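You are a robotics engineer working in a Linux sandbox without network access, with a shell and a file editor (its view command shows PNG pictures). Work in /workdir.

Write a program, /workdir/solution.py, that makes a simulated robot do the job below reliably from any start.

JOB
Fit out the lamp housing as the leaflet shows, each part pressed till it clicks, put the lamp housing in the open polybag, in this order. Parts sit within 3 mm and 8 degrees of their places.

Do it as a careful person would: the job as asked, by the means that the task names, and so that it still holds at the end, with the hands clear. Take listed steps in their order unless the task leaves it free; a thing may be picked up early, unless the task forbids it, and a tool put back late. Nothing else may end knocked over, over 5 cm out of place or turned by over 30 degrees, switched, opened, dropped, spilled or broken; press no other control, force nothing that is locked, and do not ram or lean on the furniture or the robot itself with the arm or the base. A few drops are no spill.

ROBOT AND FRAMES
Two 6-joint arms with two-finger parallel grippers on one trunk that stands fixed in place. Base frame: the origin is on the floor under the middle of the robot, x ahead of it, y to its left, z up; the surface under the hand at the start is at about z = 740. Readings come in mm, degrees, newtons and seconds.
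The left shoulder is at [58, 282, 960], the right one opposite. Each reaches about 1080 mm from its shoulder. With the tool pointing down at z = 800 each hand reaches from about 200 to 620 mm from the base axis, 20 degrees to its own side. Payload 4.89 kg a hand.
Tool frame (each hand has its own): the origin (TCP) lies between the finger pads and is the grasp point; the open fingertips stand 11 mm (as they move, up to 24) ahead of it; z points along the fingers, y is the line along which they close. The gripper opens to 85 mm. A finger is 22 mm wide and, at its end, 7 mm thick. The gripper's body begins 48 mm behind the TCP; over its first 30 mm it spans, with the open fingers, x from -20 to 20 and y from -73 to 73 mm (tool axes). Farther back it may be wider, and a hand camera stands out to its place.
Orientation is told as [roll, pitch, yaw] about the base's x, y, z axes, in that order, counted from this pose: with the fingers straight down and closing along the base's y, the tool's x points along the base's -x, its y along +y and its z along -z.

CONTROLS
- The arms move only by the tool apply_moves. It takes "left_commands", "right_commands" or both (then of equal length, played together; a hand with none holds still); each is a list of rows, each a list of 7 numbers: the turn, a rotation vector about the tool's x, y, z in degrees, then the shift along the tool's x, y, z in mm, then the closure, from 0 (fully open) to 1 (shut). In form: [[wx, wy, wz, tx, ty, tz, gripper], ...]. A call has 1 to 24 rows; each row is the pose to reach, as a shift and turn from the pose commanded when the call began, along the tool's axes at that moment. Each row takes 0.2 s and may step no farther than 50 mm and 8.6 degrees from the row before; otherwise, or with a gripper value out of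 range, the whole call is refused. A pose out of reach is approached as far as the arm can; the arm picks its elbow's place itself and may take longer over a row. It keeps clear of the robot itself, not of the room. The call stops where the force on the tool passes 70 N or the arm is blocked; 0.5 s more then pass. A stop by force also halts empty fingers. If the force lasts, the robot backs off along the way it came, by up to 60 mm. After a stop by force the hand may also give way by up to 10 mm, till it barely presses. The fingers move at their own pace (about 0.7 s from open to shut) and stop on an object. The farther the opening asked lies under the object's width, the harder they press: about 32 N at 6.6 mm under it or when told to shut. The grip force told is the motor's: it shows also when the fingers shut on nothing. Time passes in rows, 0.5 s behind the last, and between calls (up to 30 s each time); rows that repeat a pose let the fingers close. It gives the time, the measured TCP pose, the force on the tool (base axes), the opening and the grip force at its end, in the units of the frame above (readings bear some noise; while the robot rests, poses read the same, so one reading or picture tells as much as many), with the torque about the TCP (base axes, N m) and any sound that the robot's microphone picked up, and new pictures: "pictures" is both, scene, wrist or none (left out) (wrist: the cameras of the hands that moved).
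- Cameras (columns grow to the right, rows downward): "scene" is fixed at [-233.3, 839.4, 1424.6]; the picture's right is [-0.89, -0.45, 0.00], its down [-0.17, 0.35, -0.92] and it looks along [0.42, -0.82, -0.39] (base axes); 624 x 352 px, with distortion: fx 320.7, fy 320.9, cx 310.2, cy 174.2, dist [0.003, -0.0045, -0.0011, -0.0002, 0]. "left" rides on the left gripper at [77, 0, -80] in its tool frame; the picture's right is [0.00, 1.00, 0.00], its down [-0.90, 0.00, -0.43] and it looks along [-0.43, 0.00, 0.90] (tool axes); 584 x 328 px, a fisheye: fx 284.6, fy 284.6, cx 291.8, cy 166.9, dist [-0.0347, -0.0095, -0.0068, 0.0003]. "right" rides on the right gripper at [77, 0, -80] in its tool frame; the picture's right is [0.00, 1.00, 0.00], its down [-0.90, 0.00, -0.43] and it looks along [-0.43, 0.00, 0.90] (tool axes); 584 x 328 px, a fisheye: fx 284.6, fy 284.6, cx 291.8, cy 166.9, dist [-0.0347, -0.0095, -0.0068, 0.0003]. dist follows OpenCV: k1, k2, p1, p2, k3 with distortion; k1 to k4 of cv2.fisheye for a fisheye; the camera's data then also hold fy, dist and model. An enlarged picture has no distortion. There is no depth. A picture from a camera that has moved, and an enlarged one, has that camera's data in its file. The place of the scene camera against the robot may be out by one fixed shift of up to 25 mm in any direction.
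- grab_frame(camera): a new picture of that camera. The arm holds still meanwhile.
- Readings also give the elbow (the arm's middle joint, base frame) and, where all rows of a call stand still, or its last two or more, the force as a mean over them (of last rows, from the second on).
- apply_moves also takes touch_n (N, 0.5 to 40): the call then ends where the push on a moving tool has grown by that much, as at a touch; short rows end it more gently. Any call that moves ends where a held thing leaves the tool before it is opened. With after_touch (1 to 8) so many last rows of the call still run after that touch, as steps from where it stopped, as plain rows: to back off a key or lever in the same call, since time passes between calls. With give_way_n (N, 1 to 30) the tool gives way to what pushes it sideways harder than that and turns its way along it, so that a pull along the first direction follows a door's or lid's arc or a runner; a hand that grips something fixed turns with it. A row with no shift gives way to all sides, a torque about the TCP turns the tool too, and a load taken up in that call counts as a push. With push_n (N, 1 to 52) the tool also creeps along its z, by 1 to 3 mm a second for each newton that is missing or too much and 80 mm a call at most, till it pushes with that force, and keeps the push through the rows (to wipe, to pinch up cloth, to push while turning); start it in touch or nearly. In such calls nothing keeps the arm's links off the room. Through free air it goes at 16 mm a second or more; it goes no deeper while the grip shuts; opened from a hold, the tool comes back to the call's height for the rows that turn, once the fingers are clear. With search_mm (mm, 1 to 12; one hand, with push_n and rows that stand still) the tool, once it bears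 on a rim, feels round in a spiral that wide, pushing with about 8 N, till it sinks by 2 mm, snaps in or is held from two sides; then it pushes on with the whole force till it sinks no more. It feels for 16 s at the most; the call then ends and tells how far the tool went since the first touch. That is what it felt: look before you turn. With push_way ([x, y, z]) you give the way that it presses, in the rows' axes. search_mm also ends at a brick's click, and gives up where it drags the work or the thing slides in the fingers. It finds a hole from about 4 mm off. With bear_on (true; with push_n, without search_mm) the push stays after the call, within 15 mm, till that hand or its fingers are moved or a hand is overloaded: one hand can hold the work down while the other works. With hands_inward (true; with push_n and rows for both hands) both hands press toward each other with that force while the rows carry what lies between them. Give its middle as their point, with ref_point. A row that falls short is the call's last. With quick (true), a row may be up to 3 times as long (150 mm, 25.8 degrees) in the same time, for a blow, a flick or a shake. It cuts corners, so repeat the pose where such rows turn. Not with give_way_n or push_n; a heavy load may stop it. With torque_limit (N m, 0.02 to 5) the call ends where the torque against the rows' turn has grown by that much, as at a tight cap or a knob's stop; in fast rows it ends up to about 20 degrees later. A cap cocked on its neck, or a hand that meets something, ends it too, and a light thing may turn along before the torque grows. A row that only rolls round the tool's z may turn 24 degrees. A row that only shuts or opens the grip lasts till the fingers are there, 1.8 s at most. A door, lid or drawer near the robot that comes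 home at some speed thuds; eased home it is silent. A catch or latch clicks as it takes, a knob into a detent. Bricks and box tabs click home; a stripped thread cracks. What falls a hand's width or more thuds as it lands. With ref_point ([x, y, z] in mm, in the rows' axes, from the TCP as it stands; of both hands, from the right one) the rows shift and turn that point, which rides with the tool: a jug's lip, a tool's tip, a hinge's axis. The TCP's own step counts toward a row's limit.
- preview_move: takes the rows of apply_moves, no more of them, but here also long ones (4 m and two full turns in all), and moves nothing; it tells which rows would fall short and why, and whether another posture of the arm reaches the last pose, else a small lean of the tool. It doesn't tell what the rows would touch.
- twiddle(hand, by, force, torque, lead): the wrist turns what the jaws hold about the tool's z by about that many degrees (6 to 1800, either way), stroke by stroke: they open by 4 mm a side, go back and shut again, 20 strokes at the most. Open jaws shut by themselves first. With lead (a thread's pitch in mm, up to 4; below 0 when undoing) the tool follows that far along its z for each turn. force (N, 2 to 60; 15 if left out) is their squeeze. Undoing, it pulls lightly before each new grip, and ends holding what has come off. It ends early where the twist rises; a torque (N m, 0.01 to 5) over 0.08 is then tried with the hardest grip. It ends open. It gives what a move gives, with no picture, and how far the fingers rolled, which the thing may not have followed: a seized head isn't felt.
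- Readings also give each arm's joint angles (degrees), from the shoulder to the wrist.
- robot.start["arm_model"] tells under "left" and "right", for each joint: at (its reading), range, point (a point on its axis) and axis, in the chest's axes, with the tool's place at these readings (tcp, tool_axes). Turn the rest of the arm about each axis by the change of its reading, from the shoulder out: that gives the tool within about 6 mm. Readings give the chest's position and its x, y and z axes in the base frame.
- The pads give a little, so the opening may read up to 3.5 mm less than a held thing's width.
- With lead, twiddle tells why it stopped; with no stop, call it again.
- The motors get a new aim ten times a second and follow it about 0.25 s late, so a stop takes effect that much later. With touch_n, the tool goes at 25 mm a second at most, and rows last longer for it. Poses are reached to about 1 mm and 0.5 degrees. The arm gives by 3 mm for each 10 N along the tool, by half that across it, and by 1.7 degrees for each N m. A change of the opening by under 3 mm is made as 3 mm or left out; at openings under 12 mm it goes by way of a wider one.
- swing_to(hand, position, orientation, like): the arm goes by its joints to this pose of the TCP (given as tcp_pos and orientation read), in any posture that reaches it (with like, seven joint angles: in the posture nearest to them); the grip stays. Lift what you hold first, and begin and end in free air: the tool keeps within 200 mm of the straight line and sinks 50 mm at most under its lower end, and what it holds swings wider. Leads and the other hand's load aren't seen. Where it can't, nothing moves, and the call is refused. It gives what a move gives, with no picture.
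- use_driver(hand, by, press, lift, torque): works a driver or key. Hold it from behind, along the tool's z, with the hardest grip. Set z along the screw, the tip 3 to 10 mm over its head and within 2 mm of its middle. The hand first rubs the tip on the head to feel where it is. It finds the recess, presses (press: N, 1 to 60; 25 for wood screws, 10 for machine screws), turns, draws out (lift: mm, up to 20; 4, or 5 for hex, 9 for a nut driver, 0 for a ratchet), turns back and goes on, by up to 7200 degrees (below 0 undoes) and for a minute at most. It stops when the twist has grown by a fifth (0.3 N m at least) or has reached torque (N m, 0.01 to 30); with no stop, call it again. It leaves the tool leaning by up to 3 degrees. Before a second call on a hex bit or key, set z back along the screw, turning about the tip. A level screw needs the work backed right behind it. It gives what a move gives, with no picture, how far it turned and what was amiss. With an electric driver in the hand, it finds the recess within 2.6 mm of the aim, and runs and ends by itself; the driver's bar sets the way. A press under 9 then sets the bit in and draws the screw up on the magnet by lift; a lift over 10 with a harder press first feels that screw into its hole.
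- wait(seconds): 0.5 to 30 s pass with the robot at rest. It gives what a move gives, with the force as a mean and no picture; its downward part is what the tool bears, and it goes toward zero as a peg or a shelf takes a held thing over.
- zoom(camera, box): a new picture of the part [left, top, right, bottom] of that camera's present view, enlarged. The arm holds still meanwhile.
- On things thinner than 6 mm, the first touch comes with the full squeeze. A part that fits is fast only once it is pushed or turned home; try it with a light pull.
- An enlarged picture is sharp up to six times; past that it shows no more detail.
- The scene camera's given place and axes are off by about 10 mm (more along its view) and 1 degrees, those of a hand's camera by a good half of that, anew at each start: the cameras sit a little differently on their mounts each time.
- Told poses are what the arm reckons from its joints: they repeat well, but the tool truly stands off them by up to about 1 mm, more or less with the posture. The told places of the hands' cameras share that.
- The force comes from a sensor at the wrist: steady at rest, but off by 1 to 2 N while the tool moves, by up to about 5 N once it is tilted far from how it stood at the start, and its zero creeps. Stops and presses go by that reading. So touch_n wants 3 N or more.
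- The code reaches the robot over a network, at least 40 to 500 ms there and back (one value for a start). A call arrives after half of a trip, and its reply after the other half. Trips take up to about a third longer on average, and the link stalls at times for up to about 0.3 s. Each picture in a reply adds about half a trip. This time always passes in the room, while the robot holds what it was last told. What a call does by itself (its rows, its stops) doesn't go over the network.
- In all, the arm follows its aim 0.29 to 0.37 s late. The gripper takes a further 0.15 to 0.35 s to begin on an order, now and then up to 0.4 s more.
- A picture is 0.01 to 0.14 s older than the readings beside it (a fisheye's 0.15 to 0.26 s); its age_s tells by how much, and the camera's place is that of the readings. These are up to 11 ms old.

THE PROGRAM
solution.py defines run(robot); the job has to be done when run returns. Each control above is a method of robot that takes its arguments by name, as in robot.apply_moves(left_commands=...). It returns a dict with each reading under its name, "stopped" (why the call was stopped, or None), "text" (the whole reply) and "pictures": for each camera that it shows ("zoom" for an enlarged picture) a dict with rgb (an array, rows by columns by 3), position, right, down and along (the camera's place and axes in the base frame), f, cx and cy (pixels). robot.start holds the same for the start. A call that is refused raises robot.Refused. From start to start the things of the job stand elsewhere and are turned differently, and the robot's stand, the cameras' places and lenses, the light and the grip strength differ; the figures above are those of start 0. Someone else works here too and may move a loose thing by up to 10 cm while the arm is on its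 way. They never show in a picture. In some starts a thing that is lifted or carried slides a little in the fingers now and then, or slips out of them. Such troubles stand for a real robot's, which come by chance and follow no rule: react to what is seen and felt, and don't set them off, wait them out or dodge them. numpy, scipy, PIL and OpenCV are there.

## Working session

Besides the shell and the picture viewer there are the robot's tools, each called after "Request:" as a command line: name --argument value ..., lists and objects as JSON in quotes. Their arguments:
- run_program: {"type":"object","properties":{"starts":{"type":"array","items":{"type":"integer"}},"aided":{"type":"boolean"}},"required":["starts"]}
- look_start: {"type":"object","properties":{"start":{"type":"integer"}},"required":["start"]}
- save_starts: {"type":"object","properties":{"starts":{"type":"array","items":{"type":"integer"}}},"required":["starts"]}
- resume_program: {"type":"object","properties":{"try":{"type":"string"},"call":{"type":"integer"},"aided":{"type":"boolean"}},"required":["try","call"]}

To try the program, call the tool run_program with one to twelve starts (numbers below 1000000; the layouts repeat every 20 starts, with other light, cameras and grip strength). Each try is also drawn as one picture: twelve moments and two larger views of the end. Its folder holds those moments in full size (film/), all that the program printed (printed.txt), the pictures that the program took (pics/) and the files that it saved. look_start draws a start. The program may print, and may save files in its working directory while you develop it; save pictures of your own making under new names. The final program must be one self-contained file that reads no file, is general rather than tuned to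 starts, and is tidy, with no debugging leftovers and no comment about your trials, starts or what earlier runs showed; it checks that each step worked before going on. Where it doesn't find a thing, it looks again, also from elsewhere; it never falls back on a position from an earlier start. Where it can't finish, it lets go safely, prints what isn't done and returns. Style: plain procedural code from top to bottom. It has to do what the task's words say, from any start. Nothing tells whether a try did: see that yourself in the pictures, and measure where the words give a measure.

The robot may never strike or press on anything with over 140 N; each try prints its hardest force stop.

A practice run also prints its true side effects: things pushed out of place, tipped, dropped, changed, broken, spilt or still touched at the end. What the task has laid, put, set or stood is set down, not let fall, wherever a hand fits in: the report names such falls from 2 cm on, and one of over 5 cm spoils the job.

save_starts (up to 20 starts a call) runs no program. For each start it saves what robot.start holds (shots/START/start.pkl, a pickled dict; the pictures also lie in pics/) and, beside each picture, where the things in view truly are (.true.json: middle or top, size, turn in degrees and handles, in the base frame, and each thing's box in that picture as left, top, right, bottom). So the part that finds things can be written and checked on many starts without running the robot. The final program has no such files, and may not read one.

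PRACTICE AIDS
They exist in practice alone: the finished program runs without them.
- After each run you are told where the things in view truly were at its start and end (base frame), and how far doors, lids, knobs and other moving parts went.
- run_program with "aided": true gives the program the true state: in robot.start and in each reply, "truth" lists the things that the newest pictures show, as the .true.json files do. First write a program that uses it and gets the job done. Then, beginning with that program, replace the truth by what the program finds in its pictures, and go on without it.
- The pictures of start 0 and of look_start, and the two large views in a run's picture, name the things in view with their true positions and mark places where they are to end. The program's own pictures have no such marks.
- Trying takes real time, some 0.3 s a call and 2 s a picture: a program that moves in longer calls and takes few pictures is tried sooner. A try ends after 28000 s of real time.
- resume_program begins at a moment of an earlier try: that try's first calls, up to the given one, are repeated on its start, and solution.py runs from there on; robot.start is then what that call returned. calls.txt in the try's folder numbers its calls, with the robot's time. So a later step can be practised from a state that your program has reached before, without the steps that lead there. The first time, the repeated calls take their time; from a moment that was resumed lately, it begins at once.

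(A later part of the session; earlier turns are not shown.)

```bash
cd /workdir && sed -n 860,1290p solution.py
```

```text
def levelled(pose, top=None):
    """The pose, turned by the least that points this axis of the part up; by default the one most nearly up."""
    top = pose[:3, :3] @ (top_of(pose) if top is None else top)
    upright = turn(np.cross(top, UP) + 1e-12, angle_between(top, UP))
    return shift(pose[:3, 3]) @ upright @ shift(-pose[:3, 3]) @ pose


def resting(kind, pose):
    """The nearest pose in which the part can rest on level ground."""
    tops = [top_of(pose)]
    if kind == "clip" and tops[0] @ UP == -1:
        tops = [unit((0.05, 0, -1)), unit((-0.17, 0, -1))]
    if kind == "grommet":
        tops = [apply(turn(Y, tilt), UP) for tilt in GROMMET_TILTS]
    return levelled(pose, max(tops, key=lambda top: top @ pose[2, :3]))


def set_on(floor, kind, pose):
    return shift(0, 0, floor - apply(pose, np.vstack(SHAPES[kind]))[:, 2].min()) @ pose


def sunk_by(kind, pose):
    """How deep the part reaches into the bench top or the rack's board at this pose."""
    x, y, z = apply(inv(things["rack"]) @ pose, np.vstack(SHAPES[kind])).T
    return np.max(7.8 * ((abs(x) < 30) & (abs(y) < 73)) - z)


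def ways_to_lie(kind):
    if kind == "clip":
        return [turn(UP, swing) @ turn(X, roll) for roll in (90, 270, 0, 180) for swing in range(0, 360, 30)]
    if kind == "grommet":
        return [turn(UP, swing) @ turn(Y, -tilt) for tilt in GROMMET_TILTS
                for swing in (range(0, 360, 40) if tilt % 180 else (0,))]
    return [turn(UP, swing) @ rest for rest in (np.eye(4), turn(X, 90), turn(Y, 90)) for swing in range(0, 180, 30)]


def top_face(kind, view, pose):
    """The tones on the top face of a box at this pose, without its rounded border."""
    length, width, height = SIZES[kind]
    return flatten(view, tones(view), pose @ shift(0, 0, height / 2), length / 2 - 1.5, width / 2 - 1.5, 0.5)


def pattern_on(kind, face):
    """Over 1 if the face shows the driver's blue stripe, the block's light strips or the cover's hollow."""
    cool, _, light = face.transpose(2, 0, 1)
    if kind == "driver":
        return np.ptp(cool.mean(0)) / 0.35
    if kind == "block":
        return np.ptp(np.percentile(cool[4:-4, 4:-4], (15, 85))) / 0.4
    return np.ptp(np.percentile(light[3:-3, 3:-3], (3, 97))) / 0.45


def right_way_round(kind, views, pose):
    """Tells apart the poses of a box that have one outline, by what the best seen of its broad faces shows."""
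    view, pose = max(product(views, (pose, pose @ turn(X, 180))),
                     key=lambda pair: unit(pair[0]["told"][:3, 3] - pose[:3, 3]) @ pair[1][:3, 2])
    face = top_face(kind, view, pose)
    if (pattern_on(kind, face) > 1) == (kind == "cover"):
        return pose @ turn(X, 180)
    stripe_behind = kind == "driver" and np.argmax(face[..., 0].mean(0)) > face.shape[1] / 2
    return pose @ turn(UP, 180 * stripe_behind)


def settled_fit(kind, views, part, guess):
    """The exact fit near the guess as (merit, agreement, pose); one that rests on the floor has more merit."""
    pieces = SHAPES[kind]
    loose = fit_outline(views, pieces, guess, (3, 2, 2, 1, 1, 0.7, 0.7))
    if kind == "grommet":
        loose = loose @ turn(UP, heading(loose[2, :3]))
    rest = fit_outline(views, pieces, set_on(part["floor"], kind, resting(kind, loose)), (2, 1, 0.7, 0.7), SLIDING)
    sunk = (set_on(TABLE, kind, loose) - loose)[2, 3] > 2
    fits = [(0.03 if part["crowded"] else 0.1, rest)] + [(0, loose)] * (not sunk)
    scores = [agreement(views, pieces, pose) for _, pose in fits]
    merit, score, pose = max(((score + bonus, score, pose) for score, (bonus, pose) in zip(scores, fits)),
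                             key=lambda fit: fit[0])
    all_but_at_rest = 0 < rest[2, 3] - pose[2, 3] < 3 and angle_between(pose[2, :3], rest[2, :3]) < 7
    return merit, score, rest if all_but_at_rest else pose


def find_pose(kind, views, part):
    """The pose of the part that best explains the views, and how well it does."""
    pieces, free = SHAPES[kind], FREE if kind == "clip" else SLIDING
    guesses = [set_on(part["floor"], kind, shift(part["middle"]) @ lie) for lie in ways_to_lie(kind)]
    guesses = [fit_outline(views, pieces, guess, (7, 6, 5, 4, 2), free) for guess in guesses]
    guesses.sort(key=lambda guess: -agreement(views, pieces, guess))
    _, score, pose = max((settled_fit(kind, views, part, guess) for guess in guesses[:6]), key=lambda fit: fit[0])
    pose = shift(0, 0, np.clip(sunk_by(kind, pose), 0, 3)) @ pose
    return score, pose if kind in ("clip", "grommet") else right_way_round(kind, views, pose)


# ---------------------------------------------------------------- planning the next move of a part

HOVER = 40  # how far over a part the fingers wait
GAP = 0.3   # the least room that the fingers should have


def grip(kind, top, closing, lean, slide, low):
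    """The tool's pose in the frame of a part that lies with the given side up.

    The wrist leans about the closing axis, the middle of the fingertips is slid toward the side that the wrist
    leans to, and their lowest corner stays low mm over the part's bottom.
    """
    z = -apply(turn(closing, lean), top)
    height = low + 11 * abs(np.sin(np.radians(lean))) - SIZES[kind] @ abs(top) / 2
    tips = slide * np.cross(closing, top) + height * top
    return frame(tips - tip_depth(SIZES[kind] @ abs(closing)) * z, closing, z)


def fitting_holds(kind):
    """Grips that leave the part's lower side free to enter its seat."""
    if kind == "clip":
        return [{"cost": 0, "grip": grip(kind, UP, Y, -23.5, 6.9, 1)}]
    low = {"grommet": 8.5, "block": 7}.get(kind, 8)
    return [{"cost": abs(lean) / 6, "grip": grip(kind, UP, X, lean, -lean / 6, low - abs(lean) / 12)}
            for lean in (0, -12, 12)]


def rolling_holds(kind, top):
    """Grips to roll the part toward upright: it is let go when tipped, and settles by itself from there."""
    holds = []
    end_over = Y if kind == "clip" else X
    for axis in [end_over, -end_over] if top @ UP else [np.cross(UP, top)]:
        height, across = SIZES[kind] @ abs(top), SIZES[kind] @ abs(np.cross(axis, top))
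        if kind != "clip":
            inset = min(height, across, 22) - 9.5
            ways = [(-42, inset - across / 2, height - inset - 7.4, 85, 90)]
        elif top @ UP:
            ways = [(lean, 0, low, 108, 180) for low in (1, 2.2) for lean in (-61, -45, -53)]
        else:
            ways = [(lean, slide, low, roll, 90) for low in (1, 2.2)
                    for lean, slide, roll in ((0, -4.9, 50), (-10, -4.7, 54), (10, -5, 48))]
        holds += [{"cost": 4 + rank / 3, "grip": grip(kind, top, axis, lean, slide, low),
                   "tipped": turn(axis, roll), "settled": turn(axis, full)}
                  for rank, (lean, slide, low, roll, full) in enumerate(ways)]
    return holds


def carrying_holds(kind, top):
    """Grips to move the part as it lies to where there is more room."""
    holds = []
    for closing in np.eye(3)[top == 0]:
        across, lowest = SIZES[kind] @ abs(np.cross(closing, top)), max(1, SIZES[kind] @ abs(top) - 15)
        stances = [(lean, low) for lean in (0, -25, 25) for low in (lowest, lowest + 2.5)]
        for (lean, low), slide in product(stances + [(lean, 1) for lean in (-45, 45, -60, 60)], range(-24, 25, 6)):
            if abs(slide) < across / 2 + 3:
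                holds.append({"cost": 12 + (lean / 25) ** 2 + abs(slide) / 8 + abs(low - lowest) / 2 + 20 / across,
                              "grip": grip(kind, top, closing, lean, slide - np.clip(lean / 4, -7, 7), low),
                              "tipped": np.eye(4), "settled": np.eye(4)})
    return holds


def bite(kind, hold):
    """The largest area that one piece of the part has between the pads."""
    tip = tip_depth(SIZES[kind] @ abs(hold["grip"][:3, 1]))
    bodies = [box((-11, 11), (0,), (tip - 37, tip))] + [apply(inv(hold["grip"]), piece) for piece in SHAPES[kind]]
    pad, *pieces = (cv2.convexHull(np.float32(body[:, ::2])) for body in bodies)
    return max(cv2.intersectConvexConvex(pad, piece)[0] for piece in pieces)


def can_set_down(way):
    """Whether the gripper stays above the bench when the part is set down from this hold."""
    tool = set_on(0, way["kind"], levelled(way["pose"]) @ way["tipped"]) @ way["grip"]
    points = gripper_points(round(way["opening"]))
    return (apply(tool, points)[:, 2] - 4 * (points[:, 2] < -14)).min() > -1.7


def ways_to_hold(kind, pose, carrying=True):
    """All holds on a part at this pose, each with the camera on either side, the cheapest first."""
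    top = top_of(pose)
    if top @ UP < 1:
        holds = rolling_holds(kind, top)
    else:
        holds = fitting_holds(kind) if angle_between(pose[2, :3], UP) < 7 else []
    holds, ways = [hold for hold in holds if bite(kind, hold) > 8], []
    if carrying:
        holds += [hold for hold in carrying_holds(kind, top) if bite(kind, hold) > 28]
    twists = range(0, 360, 20) if kind == "grommet" and top @ UP else (0,)
    for hold, twist, spin, (margin, extra) in product(holds, twists, (0, 180), ((5, 0), (2.5, 2))):
        width = SIZES[kind] @ abs(hold["grip"][:3, 1])
        ways.append(dict(hold, kind=kind, pose=pose @ turn(UP, twist), grip=hold["grip"] @ turn(UP, spin),
                         body=np.vstack(SHAPES[kind]), width=width, opening=width + 2 * margin,
                         cost=hold["cost"] + extra))
    return sorted((way for way in ways if "tipped" not in way or can_set_down(way)), key=lambda way: way["cost"])


def strain(hand, way, pose, ignore=(), least_gap=GAP):
    """How awkward it is to hold the part this way at this pose; infinite if it cannot be done."""
    tool = pose @ way["grip"]
    reach = min(spare_reach(hand, tool), spare_reach(hand, shift(0, 0, HOVER) @ tool))
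    gap = min(room(hand, tool, way[width], ignore) for width in ("opening", "width")) if reach > 4 else -np.inf
    if gap < least_gap:
        return np.inf
    gap_above = room(hand, shift(0, 0, 4) @ tool, way["opening"], ignore)
    return 20 * max(0, GAP - gap) + max(0, 4 - gap_above) + max(0, 25 - reach) / 10


def best_seat(hand, way, seats):
    """The strain of the easiest of the seats for a part held this way, its number, and the part's place in it."""
    twists = (0,) if way["kind"] in ("clip", "driver") else (0, 180)
    places = [(number, seat @ turn(UP, twist)) for number, seat in seats.items() for twist in twists]
    return min(((strain(hand, way, things["housing"] @ place, ["housing"]), number, place) for number, place in places),
               key=lambda entry: entry[0])


def free_spots():
    """Bare places on the bench as (cost, point), the best first."""
    points, space = map_points()[::25, ::25].reshape(-1, 3), bench["space"][::25, ::25].ravel()
    costs = np.maximum(0, 55 - space) / 8 + norm(points - things["housing"][:3, 3], axis=1) / 200
    costs += np.maximum(0, 160 - bench["inland"][::25, ::25].ravel()) / 40 + np.maximum(0, points[:, 0] - 700) / 100
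    costs += 100 * (space < 30)
    spots = []
    for index in np.argsort(costs)[:np.sum(costs < 100)]:
        if all(norm(points[index] - point) > 40 for _, point in spots):
            spots.append((costs[index], points[index]))
    return spots[:24]


def next_step(kind, pose, seats):
    """The cost of the next step from this pose without carrying the part again, and the hand for it."""
    best = (np.inf, None)
    for way, hand in product(ways_to_hold(kind, pose, carrying=False), HANDS):
        if way["cost"] < best[0]:
            cost = way["cost"] + strain(hand, way, way["pose"])
            if cost < best[0] and "tipped" not in way:
                cost += best_seat(hand, way, seats)[0]
            best = min(best, (cost, hand), key=lambda entry: entry[0])
    return best


def best_spot(hand, way, seats):
    """Where to set down a part held this way: the cost, the part's pose then, and the hand to take it next."""
    kind, lying = way["kind"], shift(-way["pose"][:3, 3]) @ levelled(way["pose"])
    least = 0 if top_of(lying @ way["settled"]) @ UP == 1 else 4
    best = (np.inf, None, hand)
    for (cost, point), swing in product(free_spots(), range(0, 360, 30)):
        if cost + least + 0.5 >= best[0]:
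            break
        place = shift(point) @ turn(UP, swing) @ lying
        goal = set_on(TABLE, kind, place @ way["tipped"])
        cost += strain(hand, way, shift(0, 0, 2) @ goal)
        if cost + least < best[0]:
            onward, next_hand = next_step(kind, set_on(TABLE, kind, place @ way["settled"]), seats)
            best = min(best, (cost + min(onward, 20), goal, next_hand or hand), key=lambda entry: entry[0])
    return best


def plan_move(kind, part, pose, seats, seen_by, whim, least_gap):
    """The best way to take the part, with its hand and its seat or spot, or None. Whim varies the choice."""
    chance = np.random.default_rng(whim)
    ways = [dict(way, hand=hand, cost=way["cost"] + 2 * (hand != seen_by) + whim * chance.random())
            for way, hand in product(ways_to_hold(kind, pose), HANDS)]
    best, least = None, np.inf
    for way in sorted(ways, key=lambda way: way["cost"]):
        cost, hand = way["cost"], way["hand"]
        if cost < least:
            cost += (1 + 2 * whim) * strain(hand, way, way["pose"], [part["name"]], least_gap)
        if cost < least and "tipped" not in way:
            extra, way["number"], way["seat"] = best_seat(hand, way, seats)
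            cost += extra
        if cost < least and "tipped" in way:
            _, way["goal"], way["next hand"] = best_spot(hand, way, seats)
        if cost < least and ("seat" in way or way["goal"] is not None):
            best, least = way, cost
    return best


def patch_grips(part):
    """Grips on a patch of the map whose parts are not made out; those on a narrow, even stretch cost least."""
    ways = []
    for swing in range(0, 360, 10):
        pose = shift(part["middle"][:2], part["floor"]) @ turn(UP, swing)
        body = apply(inv(pose), part["ground"]) * (1, 1, 0)
        for x, lean in product(np.arange(body[:, 0].min(), body[:, 0].max() + 2, 4), (0, 30, 50)):
            along, across, _ = body[abs(body[:, 0] - x) < 13].T
            length, width = np.ptp(along) + 1, np.ptp(across) + 1
            z = -apply(turn(Y, lean), UP)
            tips = np.array([x - lean / 4, across.min() + width / 2, 1.5 + 11 * np.sin(np.radians(lean))])
            ways += [{"pose": pose, "grip": frame(tips - tip_depth(width / 2) * z, closing, z), "body": body[::20],
                      "width": width, "opening": width + 10,
                      "cost": (width - length + lean) / 60 - len(along) / (length * width)} for closing in (Y, -Y)]
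    return sorted((way for way in ways if way["opening"] < 80), key=lambda way: way["cost"])


def plan_spreading(part, whim):
    """A way to take something out of a patch of the map, with its hand and a bare spot for it, or None."""
    hands = sorted(HANDS, key=lambda hand: norm(part["middle"] - arm_base(hand)))
    for way, hand in product(patch_grips(part)[whim::3], hands):
        nothing_else_pinched = room(hand, way["pose"] @ way["grip"], 4, [part["name"]]) > 0
        if nothing_else_pinched and strain(hand, way, way["pose"], [part["name"]]) < np.inf:
            for (_, point), swing in product(free_spots(), range(0, 360, 45)):
                goal = shift(point[:2], TABLE) @ turn(UP, swing)
                if strain(hand, way, goal) < np.inf:
                    return dict(way, hand=hand, goal=goal)
    return None


def plan_pulling(kind, part, pose, whim):
    """A way to take a part out of a tight place by whatever edge of it can be reached, or None."""
    ground = map_points()[silhouette(map_view(bench["quality"]), SHAPES[kind], pose) > 0]
    return plan_spreading(dict(part, ground=ground, middle=pose[:3, 3]), whim % 3)


def plan_taking(kind, part, pose, seats, seen_by, whim, setbacks):
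    """A way to take the part: with room if there is any, else grazing what stands beside it, else by an edge."""
    way = plan_move(kind, part, pose, seats, seen_by, whim, GAP)
    if way is None and setbacks % 4 < 3:
        way = plan_move(kind, part, pose, seats, seen_by, whim, -1)
    return way or plan_pulling(kind, part, pose, setbacks)


# ---------------------------------------------------------------- looking around

# Where each hand looks to map the bench: the offset from the housing, the distance and the elevation.
TILES = [("right", 0, -290, 430, 88), ("right", 120, -30, 430, 72), ("right", -120, -30, 430, 80),
         ("left", -90, 150, 400, 80), ("left", 120, 150, 400, 72),
         ("left", 120, 400, 400, 72), ("left", -90, 400, 400, 80)]
# The distance, azimuth and elevation of the views of the housing that show how a camera sits on its mount.
MOUNT_VIEWS = [(250, 0, 64), (180, 75, 60), (180, -75, 60), (180, 0, 46), (200, 20, 85)]


def find_housing(robot):
    """Finds the housing roughly, as the one large white disc on the bench."""
    for hand, x, y in (("right", 660, 0), ("left", 660, 120), ("right", 600, -200), ("left", 600, 300)):
        view = look(robot, hand, np.array([x, y, TABLE]), 1000, 480, 0, 76)
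        cool, _, light = log_colours(view).transpose(2, 0, 1)
        white = light + 1.5 * cool
        white = np.where(fingers_in(view), 0, white - np.median(white))
        likeness, pose = match(view, white, DISC, shift(x, y, TABLE + 50), 260)
        if likeness > 0.7:
            for name in ("housing", "nest"):
                note(name, shift(pose[:2, 3], TABLE + HOUSING_HEIGHT))
            return True
    return False


def photograph_bench(robot, swing=0):
    return [look(robot, hand, np.array([*(things["housing"][:2, 3] + (x, y)), TABLE]), 240, distance, swing, elevation)
            for hand, x, y, distance, elevation in TILES]


def photograph_under_housing(robot):
    places = apply(things["housing"], box((-72, 72), (0,), (7 - HOUSING_HEIGHT,)))
    return [look(robot, nearest_hand(place), place, 110, 220, 0, 56, True) for place in places]


def map_bench(views):
    """Draws the map and finds the leaflet, the bag and the rack. Returns whether all three were seen."""
    for hand in HANDS:
        colours = np.vstack([log_colours(view)[::4, ::4].reshape(-1, 3) for view in views if view["hand"] == hand])
        cameras[hand]["bench hue"] = np.median(colours[colours[:, 0] < np.percentile(colours[:, 0], 55), :2], axis=0)
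    for name, find in (("leaflet", find_leaflet), ("bag", find_bag), ("rack", find_rack)):
        things.pop(name, None)
        new_map(views)
        likeness, pose = find(views)
        if likeness < 0.55:
            return False
        note(name, pose)
    read_map()
    return True


def calibrate(robot, hand):
    """Learns the camera's true mount and the housing's exact pose. Returns whether that worked."""
    views = []
    for swing in (0, 15, -15):
        views += [look(robot, hand, things["housing"][:3, 3], 85, distance, azimuth + swing, elevation)
                  for distance, azimuth, elevation in MOUNT_VIEWS]
        guesses = [match_deck(views[-1], things["housing"], 25, range(middle - 15, middle + 15, 3))
                   for middle in range(0, 180, 30)]
        for (_, guess), twist in product(sorted(guesses, key=lambda entry: -entry[0])[:4], (0, 180)):
            pose = solve_mount(views, guess @ turn(UP, twist))
            if pose is not None:
                note("housing", pose)
                note("nest", pose)
                return True
    return False


def survey(robot):
    """Finds everything on the bench. Returns whether that worked."""
    add_obstacle("unseen", [box((500, 1600), (-700, 800), (0, 265))], shift(0, 0, TABLE))
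    if not find_housing(robot):
        return False
    add_obstacle("unseen", [box((100, 900), (-700, 800), (0, 265))], shift(things["housing"][:2, 3], TABLE))
    for swing in (0, 20, -20):
        views = photograph_bench(robot, swing)
        if map_bench(views):
            del obstacles["unseen"]
            return all(calibrate(robot, hand) for hand in HANDS) and map_bench(views)
    return False


def nearest_hand(point):
    return min(HANDS, key=lambda hand: norm(point - arm_base(hand)))


def likeliest_part(kind, search):
    """The entry of the map that is most likely a part of this kind, or None."""
    def misfit(part):
        doubts = sum(norm(part["middle"] - place) < 20 for place in search["doubts"])
        away = 0 if search["near"] is None else min(0.5, norm(part["middle"] - search["near"]) / 300)
        return 2 * part["misfits"][kind] - min(part["misfits"].values()) + 0.5 * doubts + away

    part = min(bench["parts"], key=misfit, default=None)
    return part if part and misfit(part) < 1.3 + 0.6 * search["surveys"] else None


def oddest_part(search):
    """The entry of the map that looks least like a single part, or None; those near the last sighting come first."""
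    def oddness(part):
        away = 0 if search["last"] is None else min(0.6, norm(part["middle"] - search["last"]) / 300)
        tries = sum(norm(part["middle"] - place) < 25 for place in search["spread"])
        return min(*part["misfits"].values(), 0.8) + min(part["ragged"], 0.3) - away - 0.25 * tries

    return max(bench["parts"], key=oddness, default=None)


def look_down(robot, hand, place):
    """Renews the map around a place."""
    draw_map([look(robot, hand, place, 170, 300, 0, 86)])
    read_map()


def find_part(robot, kind, search):
    """Looks for a part of this kind: first from above, then closely. Returns its entry in the map and its pose."""
    if search["near"] is None:
        part = likeliest_part(kind, search)
        if part is None:
            search["surveys"] += 1
            draw_map(photograph_bench(robot, 20 * (search["surveys"] % 3 - 1)) + photograph_under_housing(robot))
            read_map()
```

```bash
cd /workdir && sed -n 1290,1701p solution.py; cat build.sh
```

```text
            read_map()
            return None, None
        search.update(near=part["middle"], hand=nearest_hand(part["middle"]))
    hand = search["hand"]
    look_down(robot, hand, search["near"])
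    part = likeliest_part(kind, search)
    if part is None or norm(part["middle"] - search["near"]) > 130:
        search["near"] = None
        return None, None
    swing = 30 * (len(search["doubts"]) % 3)
    views = [marked(look(robot, hand, part["middle"], 55, 180, azimuth + swing, elevation, True), kind)
             for azimuth, elevation in ((0, 86), (-55, 56), (55, 56))]
    if (abs(apply(inv(things["rack"]), part["middle"])) < (57, 100, 50)).all():
        rack_views = [marked(view, "rack") for view in views]
        note("rack", fit_outline(rack_views, BOARD, things["rack"], (2, 1.5, 1, 1), SLIDING))
    score, pose = find_pose(kind, views, part)
    if score < (0.7 if kind == "clip" else 0.82):
        search["doubts"].append(part["middle"])
        return None, None
    search.update(near=part["middle"], last=part["middle"])
    return part, pose


def still_there(robot, hand, kind, pose):
    view = marked(photograph(robot, hand, pose[:3, 3], 55), kind)
    likeness = view["like"][silhouette(view, SHAPES[kind], pose) > silhouette(view, POSTS, things["rack"])]
    return np.sum(likeness < 0.3) <= 0.3 * np.sum(likeness >= 0)


def look_at_housing(robot, hand):
    """Measures the housing's pose anew, as it can slide on its nest. Returns whether that worked."""
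    housing = things["housing"]
    pose = measure_housing([photograph(robot, hand, housing[:3, 3], 100)], housing)
    for azimuth, twist in ((0, 9), (40, 21), (-40, 60), (20, 60)):
        if pose is None:
            view = look(robot, hand, housing[:3, 3], 100, 230, azimuth, 68)
            pose = measure_housing([view], match_deck(view, housing, 30, range(-twist, twist + 1, 3))[1])
    if pose is not None:
        note("housing", pose)
    return pose is not None


def driver_on_deck(view):
    """The places of the deck that a loose driver covers, told by its stripe."""
    blue = ramp(tones(view)[..., 0], 0.6, 1)
    likeness, pose = match(view, blue, STRIPE, things["housing"] @ shift(0, 0, 24), 60, range(-88, 90, 4))
    return apply(pose, box(range(17, 50), range(-33, 34), (0,))) if likeness > 0.6 else []


def blot_on_deck(view, kind):
    """The places of the largest patch on the deck that has the colour of this kind of part, and is no fitting."""
    plane, (x, y) = things["housing"] @ shift(0, 0, 5), plane_points(70, 70, 1)
    dark_fittings = FITTINGS + fitted["clip"] + fitted["grommet"]
    known = grown(silhouette(view, dark_fittings, things["housing"]), 13) | fingers_in(view)
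    known |= grown(silhouette(view, HOUSING[:1], things["housing"]) == 0, 13)
    deck = flatten(view, np.uint8(known), plane, 70, 70, 1) == 0
    colours = flatten(view, tones(view), plane, 70, 70, 1)
    cool, _, light = (colours - np.median(colours[deck], axis=0)).transpose(2, 0, 1)
    odd = {"block": abs(cool) > 0.2, "cover": grown(shrunk(deck & (light < -0.18), 15), 15)}.get(kind, light < -0.55)
    odd = shrunk(grown(deck & odd, 7), 7)
    _, labels, stats, _ = cv2.connectedComponentsWithStats(np.uint8(grown(shrunk(odd, 5), 5)))
    inside = labels == 1 + np.argmax([*stats[1:, cv2.CC_STAT_AREA], 0])
    return apply(plane, np.c_[x[inside], y[inside], 0 * x[inside]])


def view_of_deck(robot, hand):
    look_at_housing(robot, hand)
    return look(robot, hand, things["housing"][:3, 3], 100, 260, 0, 88)


def clip_in_seat(robot, hand, seat):
    """Whether a clip lies in this seat, told by its dark blade over the flange."""
    view = view_of_deck(robot, hand)
    blade = silhouette(view, SHAPES["clip"][-2:], things["housing"] @ seat) > 0
    deck = silhouette(view, HOUSING[1:2], things["housing"]) > 0
    return np.median(brightness(view)[blade & ~deck]) < np.median(brightness(view)[deck]) - 0.72


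def stray_on_housing(robot, kind):
    """Where a loose part of this kind lies on the housing, as a list of places, or None."""
    view = view_of_deck(robot, nearest_hand(things["housing"][:3, 3]))
    places = driver_on_deck(view) if kind == "driver" else blot_on_deck(view, kind)
    return places if len(places) > 110 else None


def search_for_housing(robot, hand, swing):
    """Finds the fitted housing around its last known place, at any height and tilt. Returns whether that worked."""
    def housing_in(view):
        return dict(view, like=np.float32(np.where(fingers_in(view), np.nan, looks_like("housing", tones(view)))))

    set_jaws(robot, hand, 85)
    guess = shift(things["housing"][:2, 3], TABLE + 30)
    view = housing_in(look(robot, hand, guess[:3, 3], 260, 400, swing, 86))
    pose = shift(0, 0, 30) @ match(view, np.nan_to_num(view["like"]), DISC, guess, 170)[1]
    note("housing", pose)
    views = [housing_in(look(robot, hand, pose[:3, 3], 125, 260, azimuth + swing, elevation))
             for azimuth, elevation in ((0, 86), (-55, 62), (55, 62))]
    pieces = HOUSING[:2] + [apply(SEATS[kind][0], SHAPES[kind][0]) for kind in ("cover", "driver")]
    pose = fit_outline(views, pieces, pose, np.geomspace(25, 2, 40), FREE[:5])
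    view = max(views, key=lambda view: unit(view["told"][:3, 3] - pose[:3, 3]) @ pose[:3, 2])
    stripe = match(view, tones(view)[..., 0].copy(), STRIPE, pose @ shift(0, 0, 22), 6, range(0, 360, 2))[1]
    pose = measure_housing(views, frame(pose[:3, 3], stripe[:3, 1], stripe[:3, 2]), FREE)
    if pose is not None:
        note("housing", pose)
    return pose is not None


# ---------------------------------------------------------------- taking, setting down and pressing home

def is_held(hand, width):
    return abs(readings[hand + "_opening"] - width) < 4 and readings[hand + "_opening"] > 1.5


def let_go(robot, hand, opening):
    set_jaws(robot, hand, opening)
    loads.pop(hand, None)
    rise(robot, hand, HOVER)


def side_step(way):
    """The level step that brings the fingers and the part out from under the housing's flange; mostly none."""
    tool, middle = way["pose"] @ way["grip"], things["housing"][:3, 3]
    outward = unit(np.cross(tool[:3, 1], UP))
    outward *= 1 if outward @ (tool[:3, 3] - middle) > 0 else -1
    points = np.vstack([apply(tool, gripper_points(round(way["opening"]))),
                        apply(way["pose"], way["body"])])
    points = points[points[:, 2] < TABLE + 32] - middle
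    free = [step for step in range(0, 60, 4) if (norm((points + step * outward)[:, :2], axis=1) > 89).all()]
    return shift(min(free, default=60) * outward)


def take(robot, way):
    """Grips the part and lifts it. Returns whether it is held; the way's grip is then the one really made."""
    hand, goal, known = way["hand"], way["pose"] @ way["grip"], "kind" in way
    set_jaws(robot, hand, way["opening"])
    aside = side_step(way)
    if go_to(robot, hand, shift(0, 0, HOVER) @ aside @ goal):
        return False
    if known and not still_there(robot, hand, way["kind"], way["pose"]):
        return False
    if not lower(robot, hand, aside @ goal, 14, 3):
        lower(robot, hand, goal, 0)
    missed = (inv(goal) @ tool_pose(hand))[:3, 3]
    if norm(missed) < (2.8 if known else 10):
        set_jaws(robot, hand, 0)
    if "seat" not in way:
        way["width"] = readings[hand + "_opening"]
    if jaws[hand] == 0 and is_held(hand, way["width"]):
        way["grip"] = way["grip"] @ shift(missed[0], 0, missed[2])
        loads[hand] = apply(inv(way["grip"]), way["body"])
    else:
        set_jaws(robot, hand, way["opening"])
    clear = shift(0, 0, max(3, height_over(hand, goal))) @ aside @ goal
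    move(robot, hand, clear, shift(0, 0, HOVER) @ clear, stride=12)
    return hand in loads


def set_down(robot, way, pose):
    """Lowers the held part at this pose until it or a finger touches the bench, and lets go."""
    hand, goal = way["hand"], pose @ way["grip"]
    if is_held(hand, way["width"]):
        go_to(robot, hand, shift(0, 0, HOVER) @ goal)
    if is_held(hand, way["width"]):
        lower(robot, hand, goal, 12, -8)
    let_go(robot, hand, way["opening"] + 4)


def push_of(hand):
    return readings[hand + "_wrist_force"][2]


def clicked():
    return clicks[-1:] == [True]


def feel_seat(robot, way, offset):
    """Sinks toward the seat, aiming this far off, until the part meets something.

    Returns how high over the seat that is, and the force read before.
    """
    hand, top = way["hand"], 23 if way["kind"] == "cover" else 15
    goal = things["housing"] @ shift(offset, 0) @ way["seat"] @ way["grip"]
    move(robot, hand, shift(0, 0, top) @ goal, stride=12, rest=3)
    unloaded = push_of(hand)
    for height in range(top - 2, -4, -2):
        move(robot, hand, shift(0, 0, height) @ goal, rest=2)
        if push_of(hand) - unloaded > 3 or clicked() or not is_held(hand, way["width"]):
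            break
    return height_over(hand, goal), unloaded


def press(robot, hand, unloaded, depth):
    """Presses straight down by this depth at most, a little harder each time, until the part clicks; then eases off."""
    down, start = tool_pose(hand)[:3, :3].T @ -UP, tool_pose(hand)
    for _ in range(20):
        if clicked() or push_of(hand) - unloaded > 34 or height_over(hand, start) < -depth:
            break
        play(robot, hand, [shift(1.5 * down)] * 2)
    play(robot, hand, [shift(-max(0, push_of(hand) - unloaded) / 3.6 * down)] * 2)


def snap_in(robot, way, unloaded, depth):
    """Presses the part till it clicks and opens the fingers; grips and presses it anew if it pops out again."""
    hand = way["hand"]
    for _ in range(3):
        press(robot, hand, unloaded, depth)
        if clicks:
            set_jaws(robot, hand, way["width"] + 9)
        if clicked() or not clicks:
            return
        clicks.clear()
        set_jaws(robot, hand, 0)


def press_home(robot, way):
    """Carries the held part to its seat and presses it in. Returns whether it clicked; if not, it is lifted again."""
    hand, contacts = way["hand"], {}
    go_to(robot, hand, shift(0, 0, 55) @ things["housing"] @ way["seat"] @ way["grip"] @ shift(-40, 0, 0))
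    if not is_held(hand, way["width"]) or not look_at_housing(robot, hand):
        return False
    go_to(robot, hand, shift(0, 0, HOVER) @ things["housing"] @ way["seat"] @ way["grip"])
    clicks.clear()
    # A high contact means the rim, or a part that has slid in the fingers: feel around, then take the lowest.
    for offset in ((0, 0), (1, 0), (-1, 0), (0, 1), (0, -1), None):
        height, unloaded = feel_seat(robot, way, offset or min(contacts, key=contacts.get))
        contacts[offset] = height
        if not is_held(hand, way["width"]):
            break
        if clicked() or height < (3.2 if offset else 12.5):
            snap_in(robot, way, unloaded, height + 3.5)
            break
    if clicked():
        del loads[hand]
    rise(robot, hand, 50)
    return clicked()


# ---------------------------------------------------------------- the job

OVER_RIM = 202  # the height of the TCP over the table at which the housing clears the bag's rim
TAB_SLIDE = 19  # how far the tab can slide down between the fingers and still be held


def spread_out(robot, search, turn_number):
    """Moves something out of the oddest patch of the map, in case the part sought lies against another there."""
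    part = oddest_part(search)
    if part:
        hand = nearest_hand(part["middle"])
        look_down(robot, hand, part["middle"])
        search["last"] = part["middle"]
        part = oddest_part(search)
    if part:
        search["spread"].append(part["middle"])
    way = part and plan_spreading(part, turn_number % 3)
    if way and take(robot, way):
        set_down(robot, way, way["goal"])
        look_down(robot, way["hand"], way["goal"][:3, 3])
    if way:
        look_down(robot, way["hand"], part["middle"])
    search.update(near=None, last=None if turn_number % 3 == 0 else search["last"])


def clear_housing(robot, kind, search, whim):
    """Moves a part that has fallen onto the housing, if there is one, to the bench."""
    places = stray_on_housing(robot, kind)
    if places is None:
        return
    # The fingertips stay above the pockets' rims; a clip may lie lower than these, and the cover over the block.
    floors = {"clip": (-2, 3.5), "cover": (3.5, 15.5)}.get(kind, (3.5,))
    add_obstacle("housing", sum(fitted.values(), HOUSING_CLOSELY), things["housing"])
    ways = (plan_spreading({"name": None, "middle": places.mean(0), "ground": places,
                            "floor": things["housing"][2, 3] + floor}, whim % 3) for floor in floors)
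    way = min(filter(None, ways), key=lambda way: round(way["cost"], 1), default=None)
    note("housing", things["housing"])
    if way and take(robot, way):
        set_down(robot, way, way["goal"])
        search.update(near=way["goal"][:3, 3], last=way["goal"][:3, 3], hand=nearest_hand(way["goal"][:3, 3]))


def retake_clip(robot, way):
    """Takes a clip up again if it has dropped into its seat. Returns whether it is held once more."""
    hand = way["hand"]
    if way["kind"] != "clip" or is_held(hand, way["width"]):
        return False
    let_go(robot, hand, way["opening"])
    if not clip_in_seat(robot, hand, way["seat"]):
        return False
    return take(robot, dict(way, pose=shift(0, 0, 1.5) @ things["housing"] @ way["seat"]))


def fit_part(robot, kind, seats):
    """Fits a part of this kind into one of the free seats and strikes that seat off. Returns whether it is in."""
    search = {"near": None, "last": None, "hand": None, "doubts": [], "spread": [], "surveys": 0}
    misses = failures = setbacks = 0
    for _ in range(40):
        if misses + failures > setbacks:
            setbacks = misses + failures
            clear_housing(robot, kind, search, setbacks)
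        part, pose = find_part(robot, kind, search)
        way = part and plan_taking(kind, part, pose, seats, search["hand"], failures, setbacks)
        if way is None:
            misses += 1
            if part:
                search["doubts"].append(part["middle"])
            if misses % 3 == 0:
                spread_out(robot, search, misses // 3)
            continue
        if way["hand"] != search["hand"]:
            search["hand"] = way["hand"]
            continue
        if not take(robot, way):
            failures += 1
            continue
        wipe_from_map(part)
        if "seat" in way:
            if press_home(robot, way) or (retake_clip(robot, way) and press_home(robot, way)):
                del seats[way["number"]]
                fitted[kind].extend(apply(way["seat"], piece) for piece in SHAPES[kind])
                return True
            failures += 1
            way.update(tipped=np.eye(4), settled=np.eye(4))
            _, way["goal"], way["next hand"] = best_spot(way["hand"], way, seats)
        set_down(robot, way, way["pose"] if way["goal"] is None else way["goal"])
        left_at = np.array([*tool_pose(way["hand"])[:2, 3], TABLE])
        search.update(near=left_at, last=left_at, hand=way.get("next hand", way["hand"]))
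    return False


def lift_housing(robot, hand):
    """Grips the housing's tab and lifts it a little. Returns whether it is held."""
    goal = things["housing"] @ TAB_GRIP
    set_jaws(robot, hand, 16)
    go_to(robot, hand, goal @ shift(0, 0, -HOVER))
    for gap in (20, 0):
        if move(robot, hand, goal @ shift(0, 0, -gap), stride=2.5, touch_n=3.5):
            break
    if norm(tool_pose(hand)[:3, 3] - goal[:3, 3]) > 5:
        return False
    set_jaws(robot, hand, 0)
    return is_held(hand, TAB_THICKNESS) and not rise(robot, hand, 15)


def stand_housing(robot, hand, place):
    """Carries the housing over the bag's rim and lowers it at this pose. Returns whether it stands there."""
    start = shift(tool_pose(hand)[:3, 3]) @ turn(Y, 180)
    goal = place @ TAB_GRIP
    if not move(robot, hand, raised(start, OVER_RIM), raised(goal, OVER_RIM), stride=18, rest=2):
        lower(robot, hand, goal, 30, -8)
    return is_held(hand, TAB_THICKNESS) and height_over(hand, goal) < TAB_SLIDE


def carry_housing(robot, hand):
    """Sets the housing down in the bag, or failing that back on its nest. Returns whether it was set in the bag."""
    arrived = False
    if lift_housing(robot, hand):
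        place = shift(things["bag"][:2, 3], TABLE + 40.5)
        arrived = stand_housing(robot, hand, place)
        if not arrived and is_held(hand, TAB_THICKNESS):
            stand_housing(robot, hand, things["nest"])
        note("housing", place if arrived else shift((tool_pose(hand) @ inv(TAB_GRIP))[:2, 3], things["nest"][2, 3]))
    set_jaws(robot, hand, 16)
    move(robot, hand, tool_pose(hand) @ shift(0, 0, -HOVER), stride=12)
    move(robot, hand, raised(tool_pose(hand), OVER_RIM + 20), stride=20)
    return arrived


def in_bag():
    x, y, z = apply(inv(things["bag"]), things["housing"][:3, 3])
    return max(abs(x), abs(y)) < 32 and z < 50 and angle_between(things["housing"][:3, 2], UP) < 6


def bag_housing(robot):
    """Puts the housing in the bag. Returns whether it is seen to stand there."""
    hand, set_in = nearest_hand(things["bag"][:3, 3]), False
    for attempt in range(8):
        swing = (0, 20, -20)[attempt % 3]
        stands_level = attempt == 0 or set_in
        if not (stands_level and look_at_housing(robot, hand)) and not search_for_housing(robot, hand, swing):
            continue
        likeness, pose = find_bag([look(robot, hand, things["bag"][:3, 3], 240, 430, swing, 88)])
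        if likeness > 0.55:
            note("bag", pose)
        if set_in and in_bag():
            return True
        set_in = carry_housing(robot, hand)
    return False


def put_down_anything(robot, hand):
    if jaws[hand] == 0:
        lower(robot, hand, shift(0, 0, TABLE - tool_pose(hand)[2, 3]) @ tool_pose(hand), 0)
        let_go(robot, hand, min(85, readings[hand + "_opening"] + 12))


def run(robot):
    begin(robot)
    parts = ["clip", "clip", "grommet", "block", "cover", "driver"]
    seats = {kind: dict(enumerate(places)) for kind, places in SEATS.items()}
    fitted.update({kind: [] for kind in SEATS})
    bagged = False
    try:
        if survey(robot):
            while parts and fit_part(robot, parts[0], seats[parts[0]]):
                parts.pop(0)
        bagged = not parts and bag_housing(robot)
    except robot.Refused as refusal:
        print("The robot refused a call:", refusal)
    for hand in HANDS:
        put_down_anything(robot, hand)
        park(robot, hand)
    if not bagged:
        print("Not done:", ", ".join([f"fitting the {kind}" for kind in parts] + ["bagging the housing"]))
#!/bin/sh
# sh build.sh -> traced dev build; sh build.sh final -> clean; sh build.sh chaos 'MODE="tumble";SEED=0;DROPS={...}'
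cd /workdir
if [ "$1" = final ]; then cat src/[a-z]_*.py > solution.py; else cat src/[a-z]_*.py dev/trace.py > solution.py; fi
if [ "$1" = chaos ]; then echo "$2" >> solution.py; cat dev/chaos.py >> solution.py; fi
python3 -m py_compile solution.py && wc -l solution.py
```

```bash
cd /workdir && printf '\n\n' >> src/c_arm.py && sh build.sh final && python3 - <<'E'
import ast,re,collections
s=open('solution.py').read(); t=ast.parse(s)
defs=[]
for n in t.body:
    if isinstance(n,ast.FunctionDef): defs.append(n.name)
    elif isinstance(n,ast.Assign):
        for g in n.targets:
            defs+= [x.id for x in ast.walk(g) if isinstance(x,ast.Name)]
    elif isinstance(n,(ast.Import,ast.ImportFrom)):
        defs+=[(a.asname or a.name) for a in n.names]
loads=collections.Counter(x.id for x in ast.walk(t) if isinstance(x,ast.Name) and isinstance(x.ctx,ast.Load))
print("unused globals:",[d for d in defs if not loads[d]])
for f in ast.walk(t):
    if isinstance(f,ast.FunctionDef):
        st={x.id for x in ast.walk(f) if isinstance(x,ast.Name) and isinstance(x.ctx,ast.Store)}|{a.arg for a in f.args.args}
        ld={x.id for x in ast.walk(f) if isinstance(x,ast.Name) and isinstance(x.ctx,ast.Load)}
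        u=st-ld-{'_'}
        if u: print(f.name,u)
L=s.split('\n')
for i,l in enumerate(L):
    if (l.startswith('# ----')) and (L[i-1] or L[i-2] or not L[i-3]): print('spacing',i+1)
    if l.startswith('def ') and L[i-1] and not L[i-1].startswith('@'): print('def spacing',i+1)
    if l!=l.rstrip(): print('trailing',i+1)
print([ (i+1) for i in range(len(L)-2) if not L[i] and not L[i+1] and not L[i+2]])
print(repr(s[-60:]))
E
md5sum solution.py
```

```text
1703 solution.py
unused globals: ['run']
[]
' the {kind}" for kind in parts] + ["bagging the housing"]))\n'
1352ef24bd17e870e448f6fc5c3698df  solution.py
```

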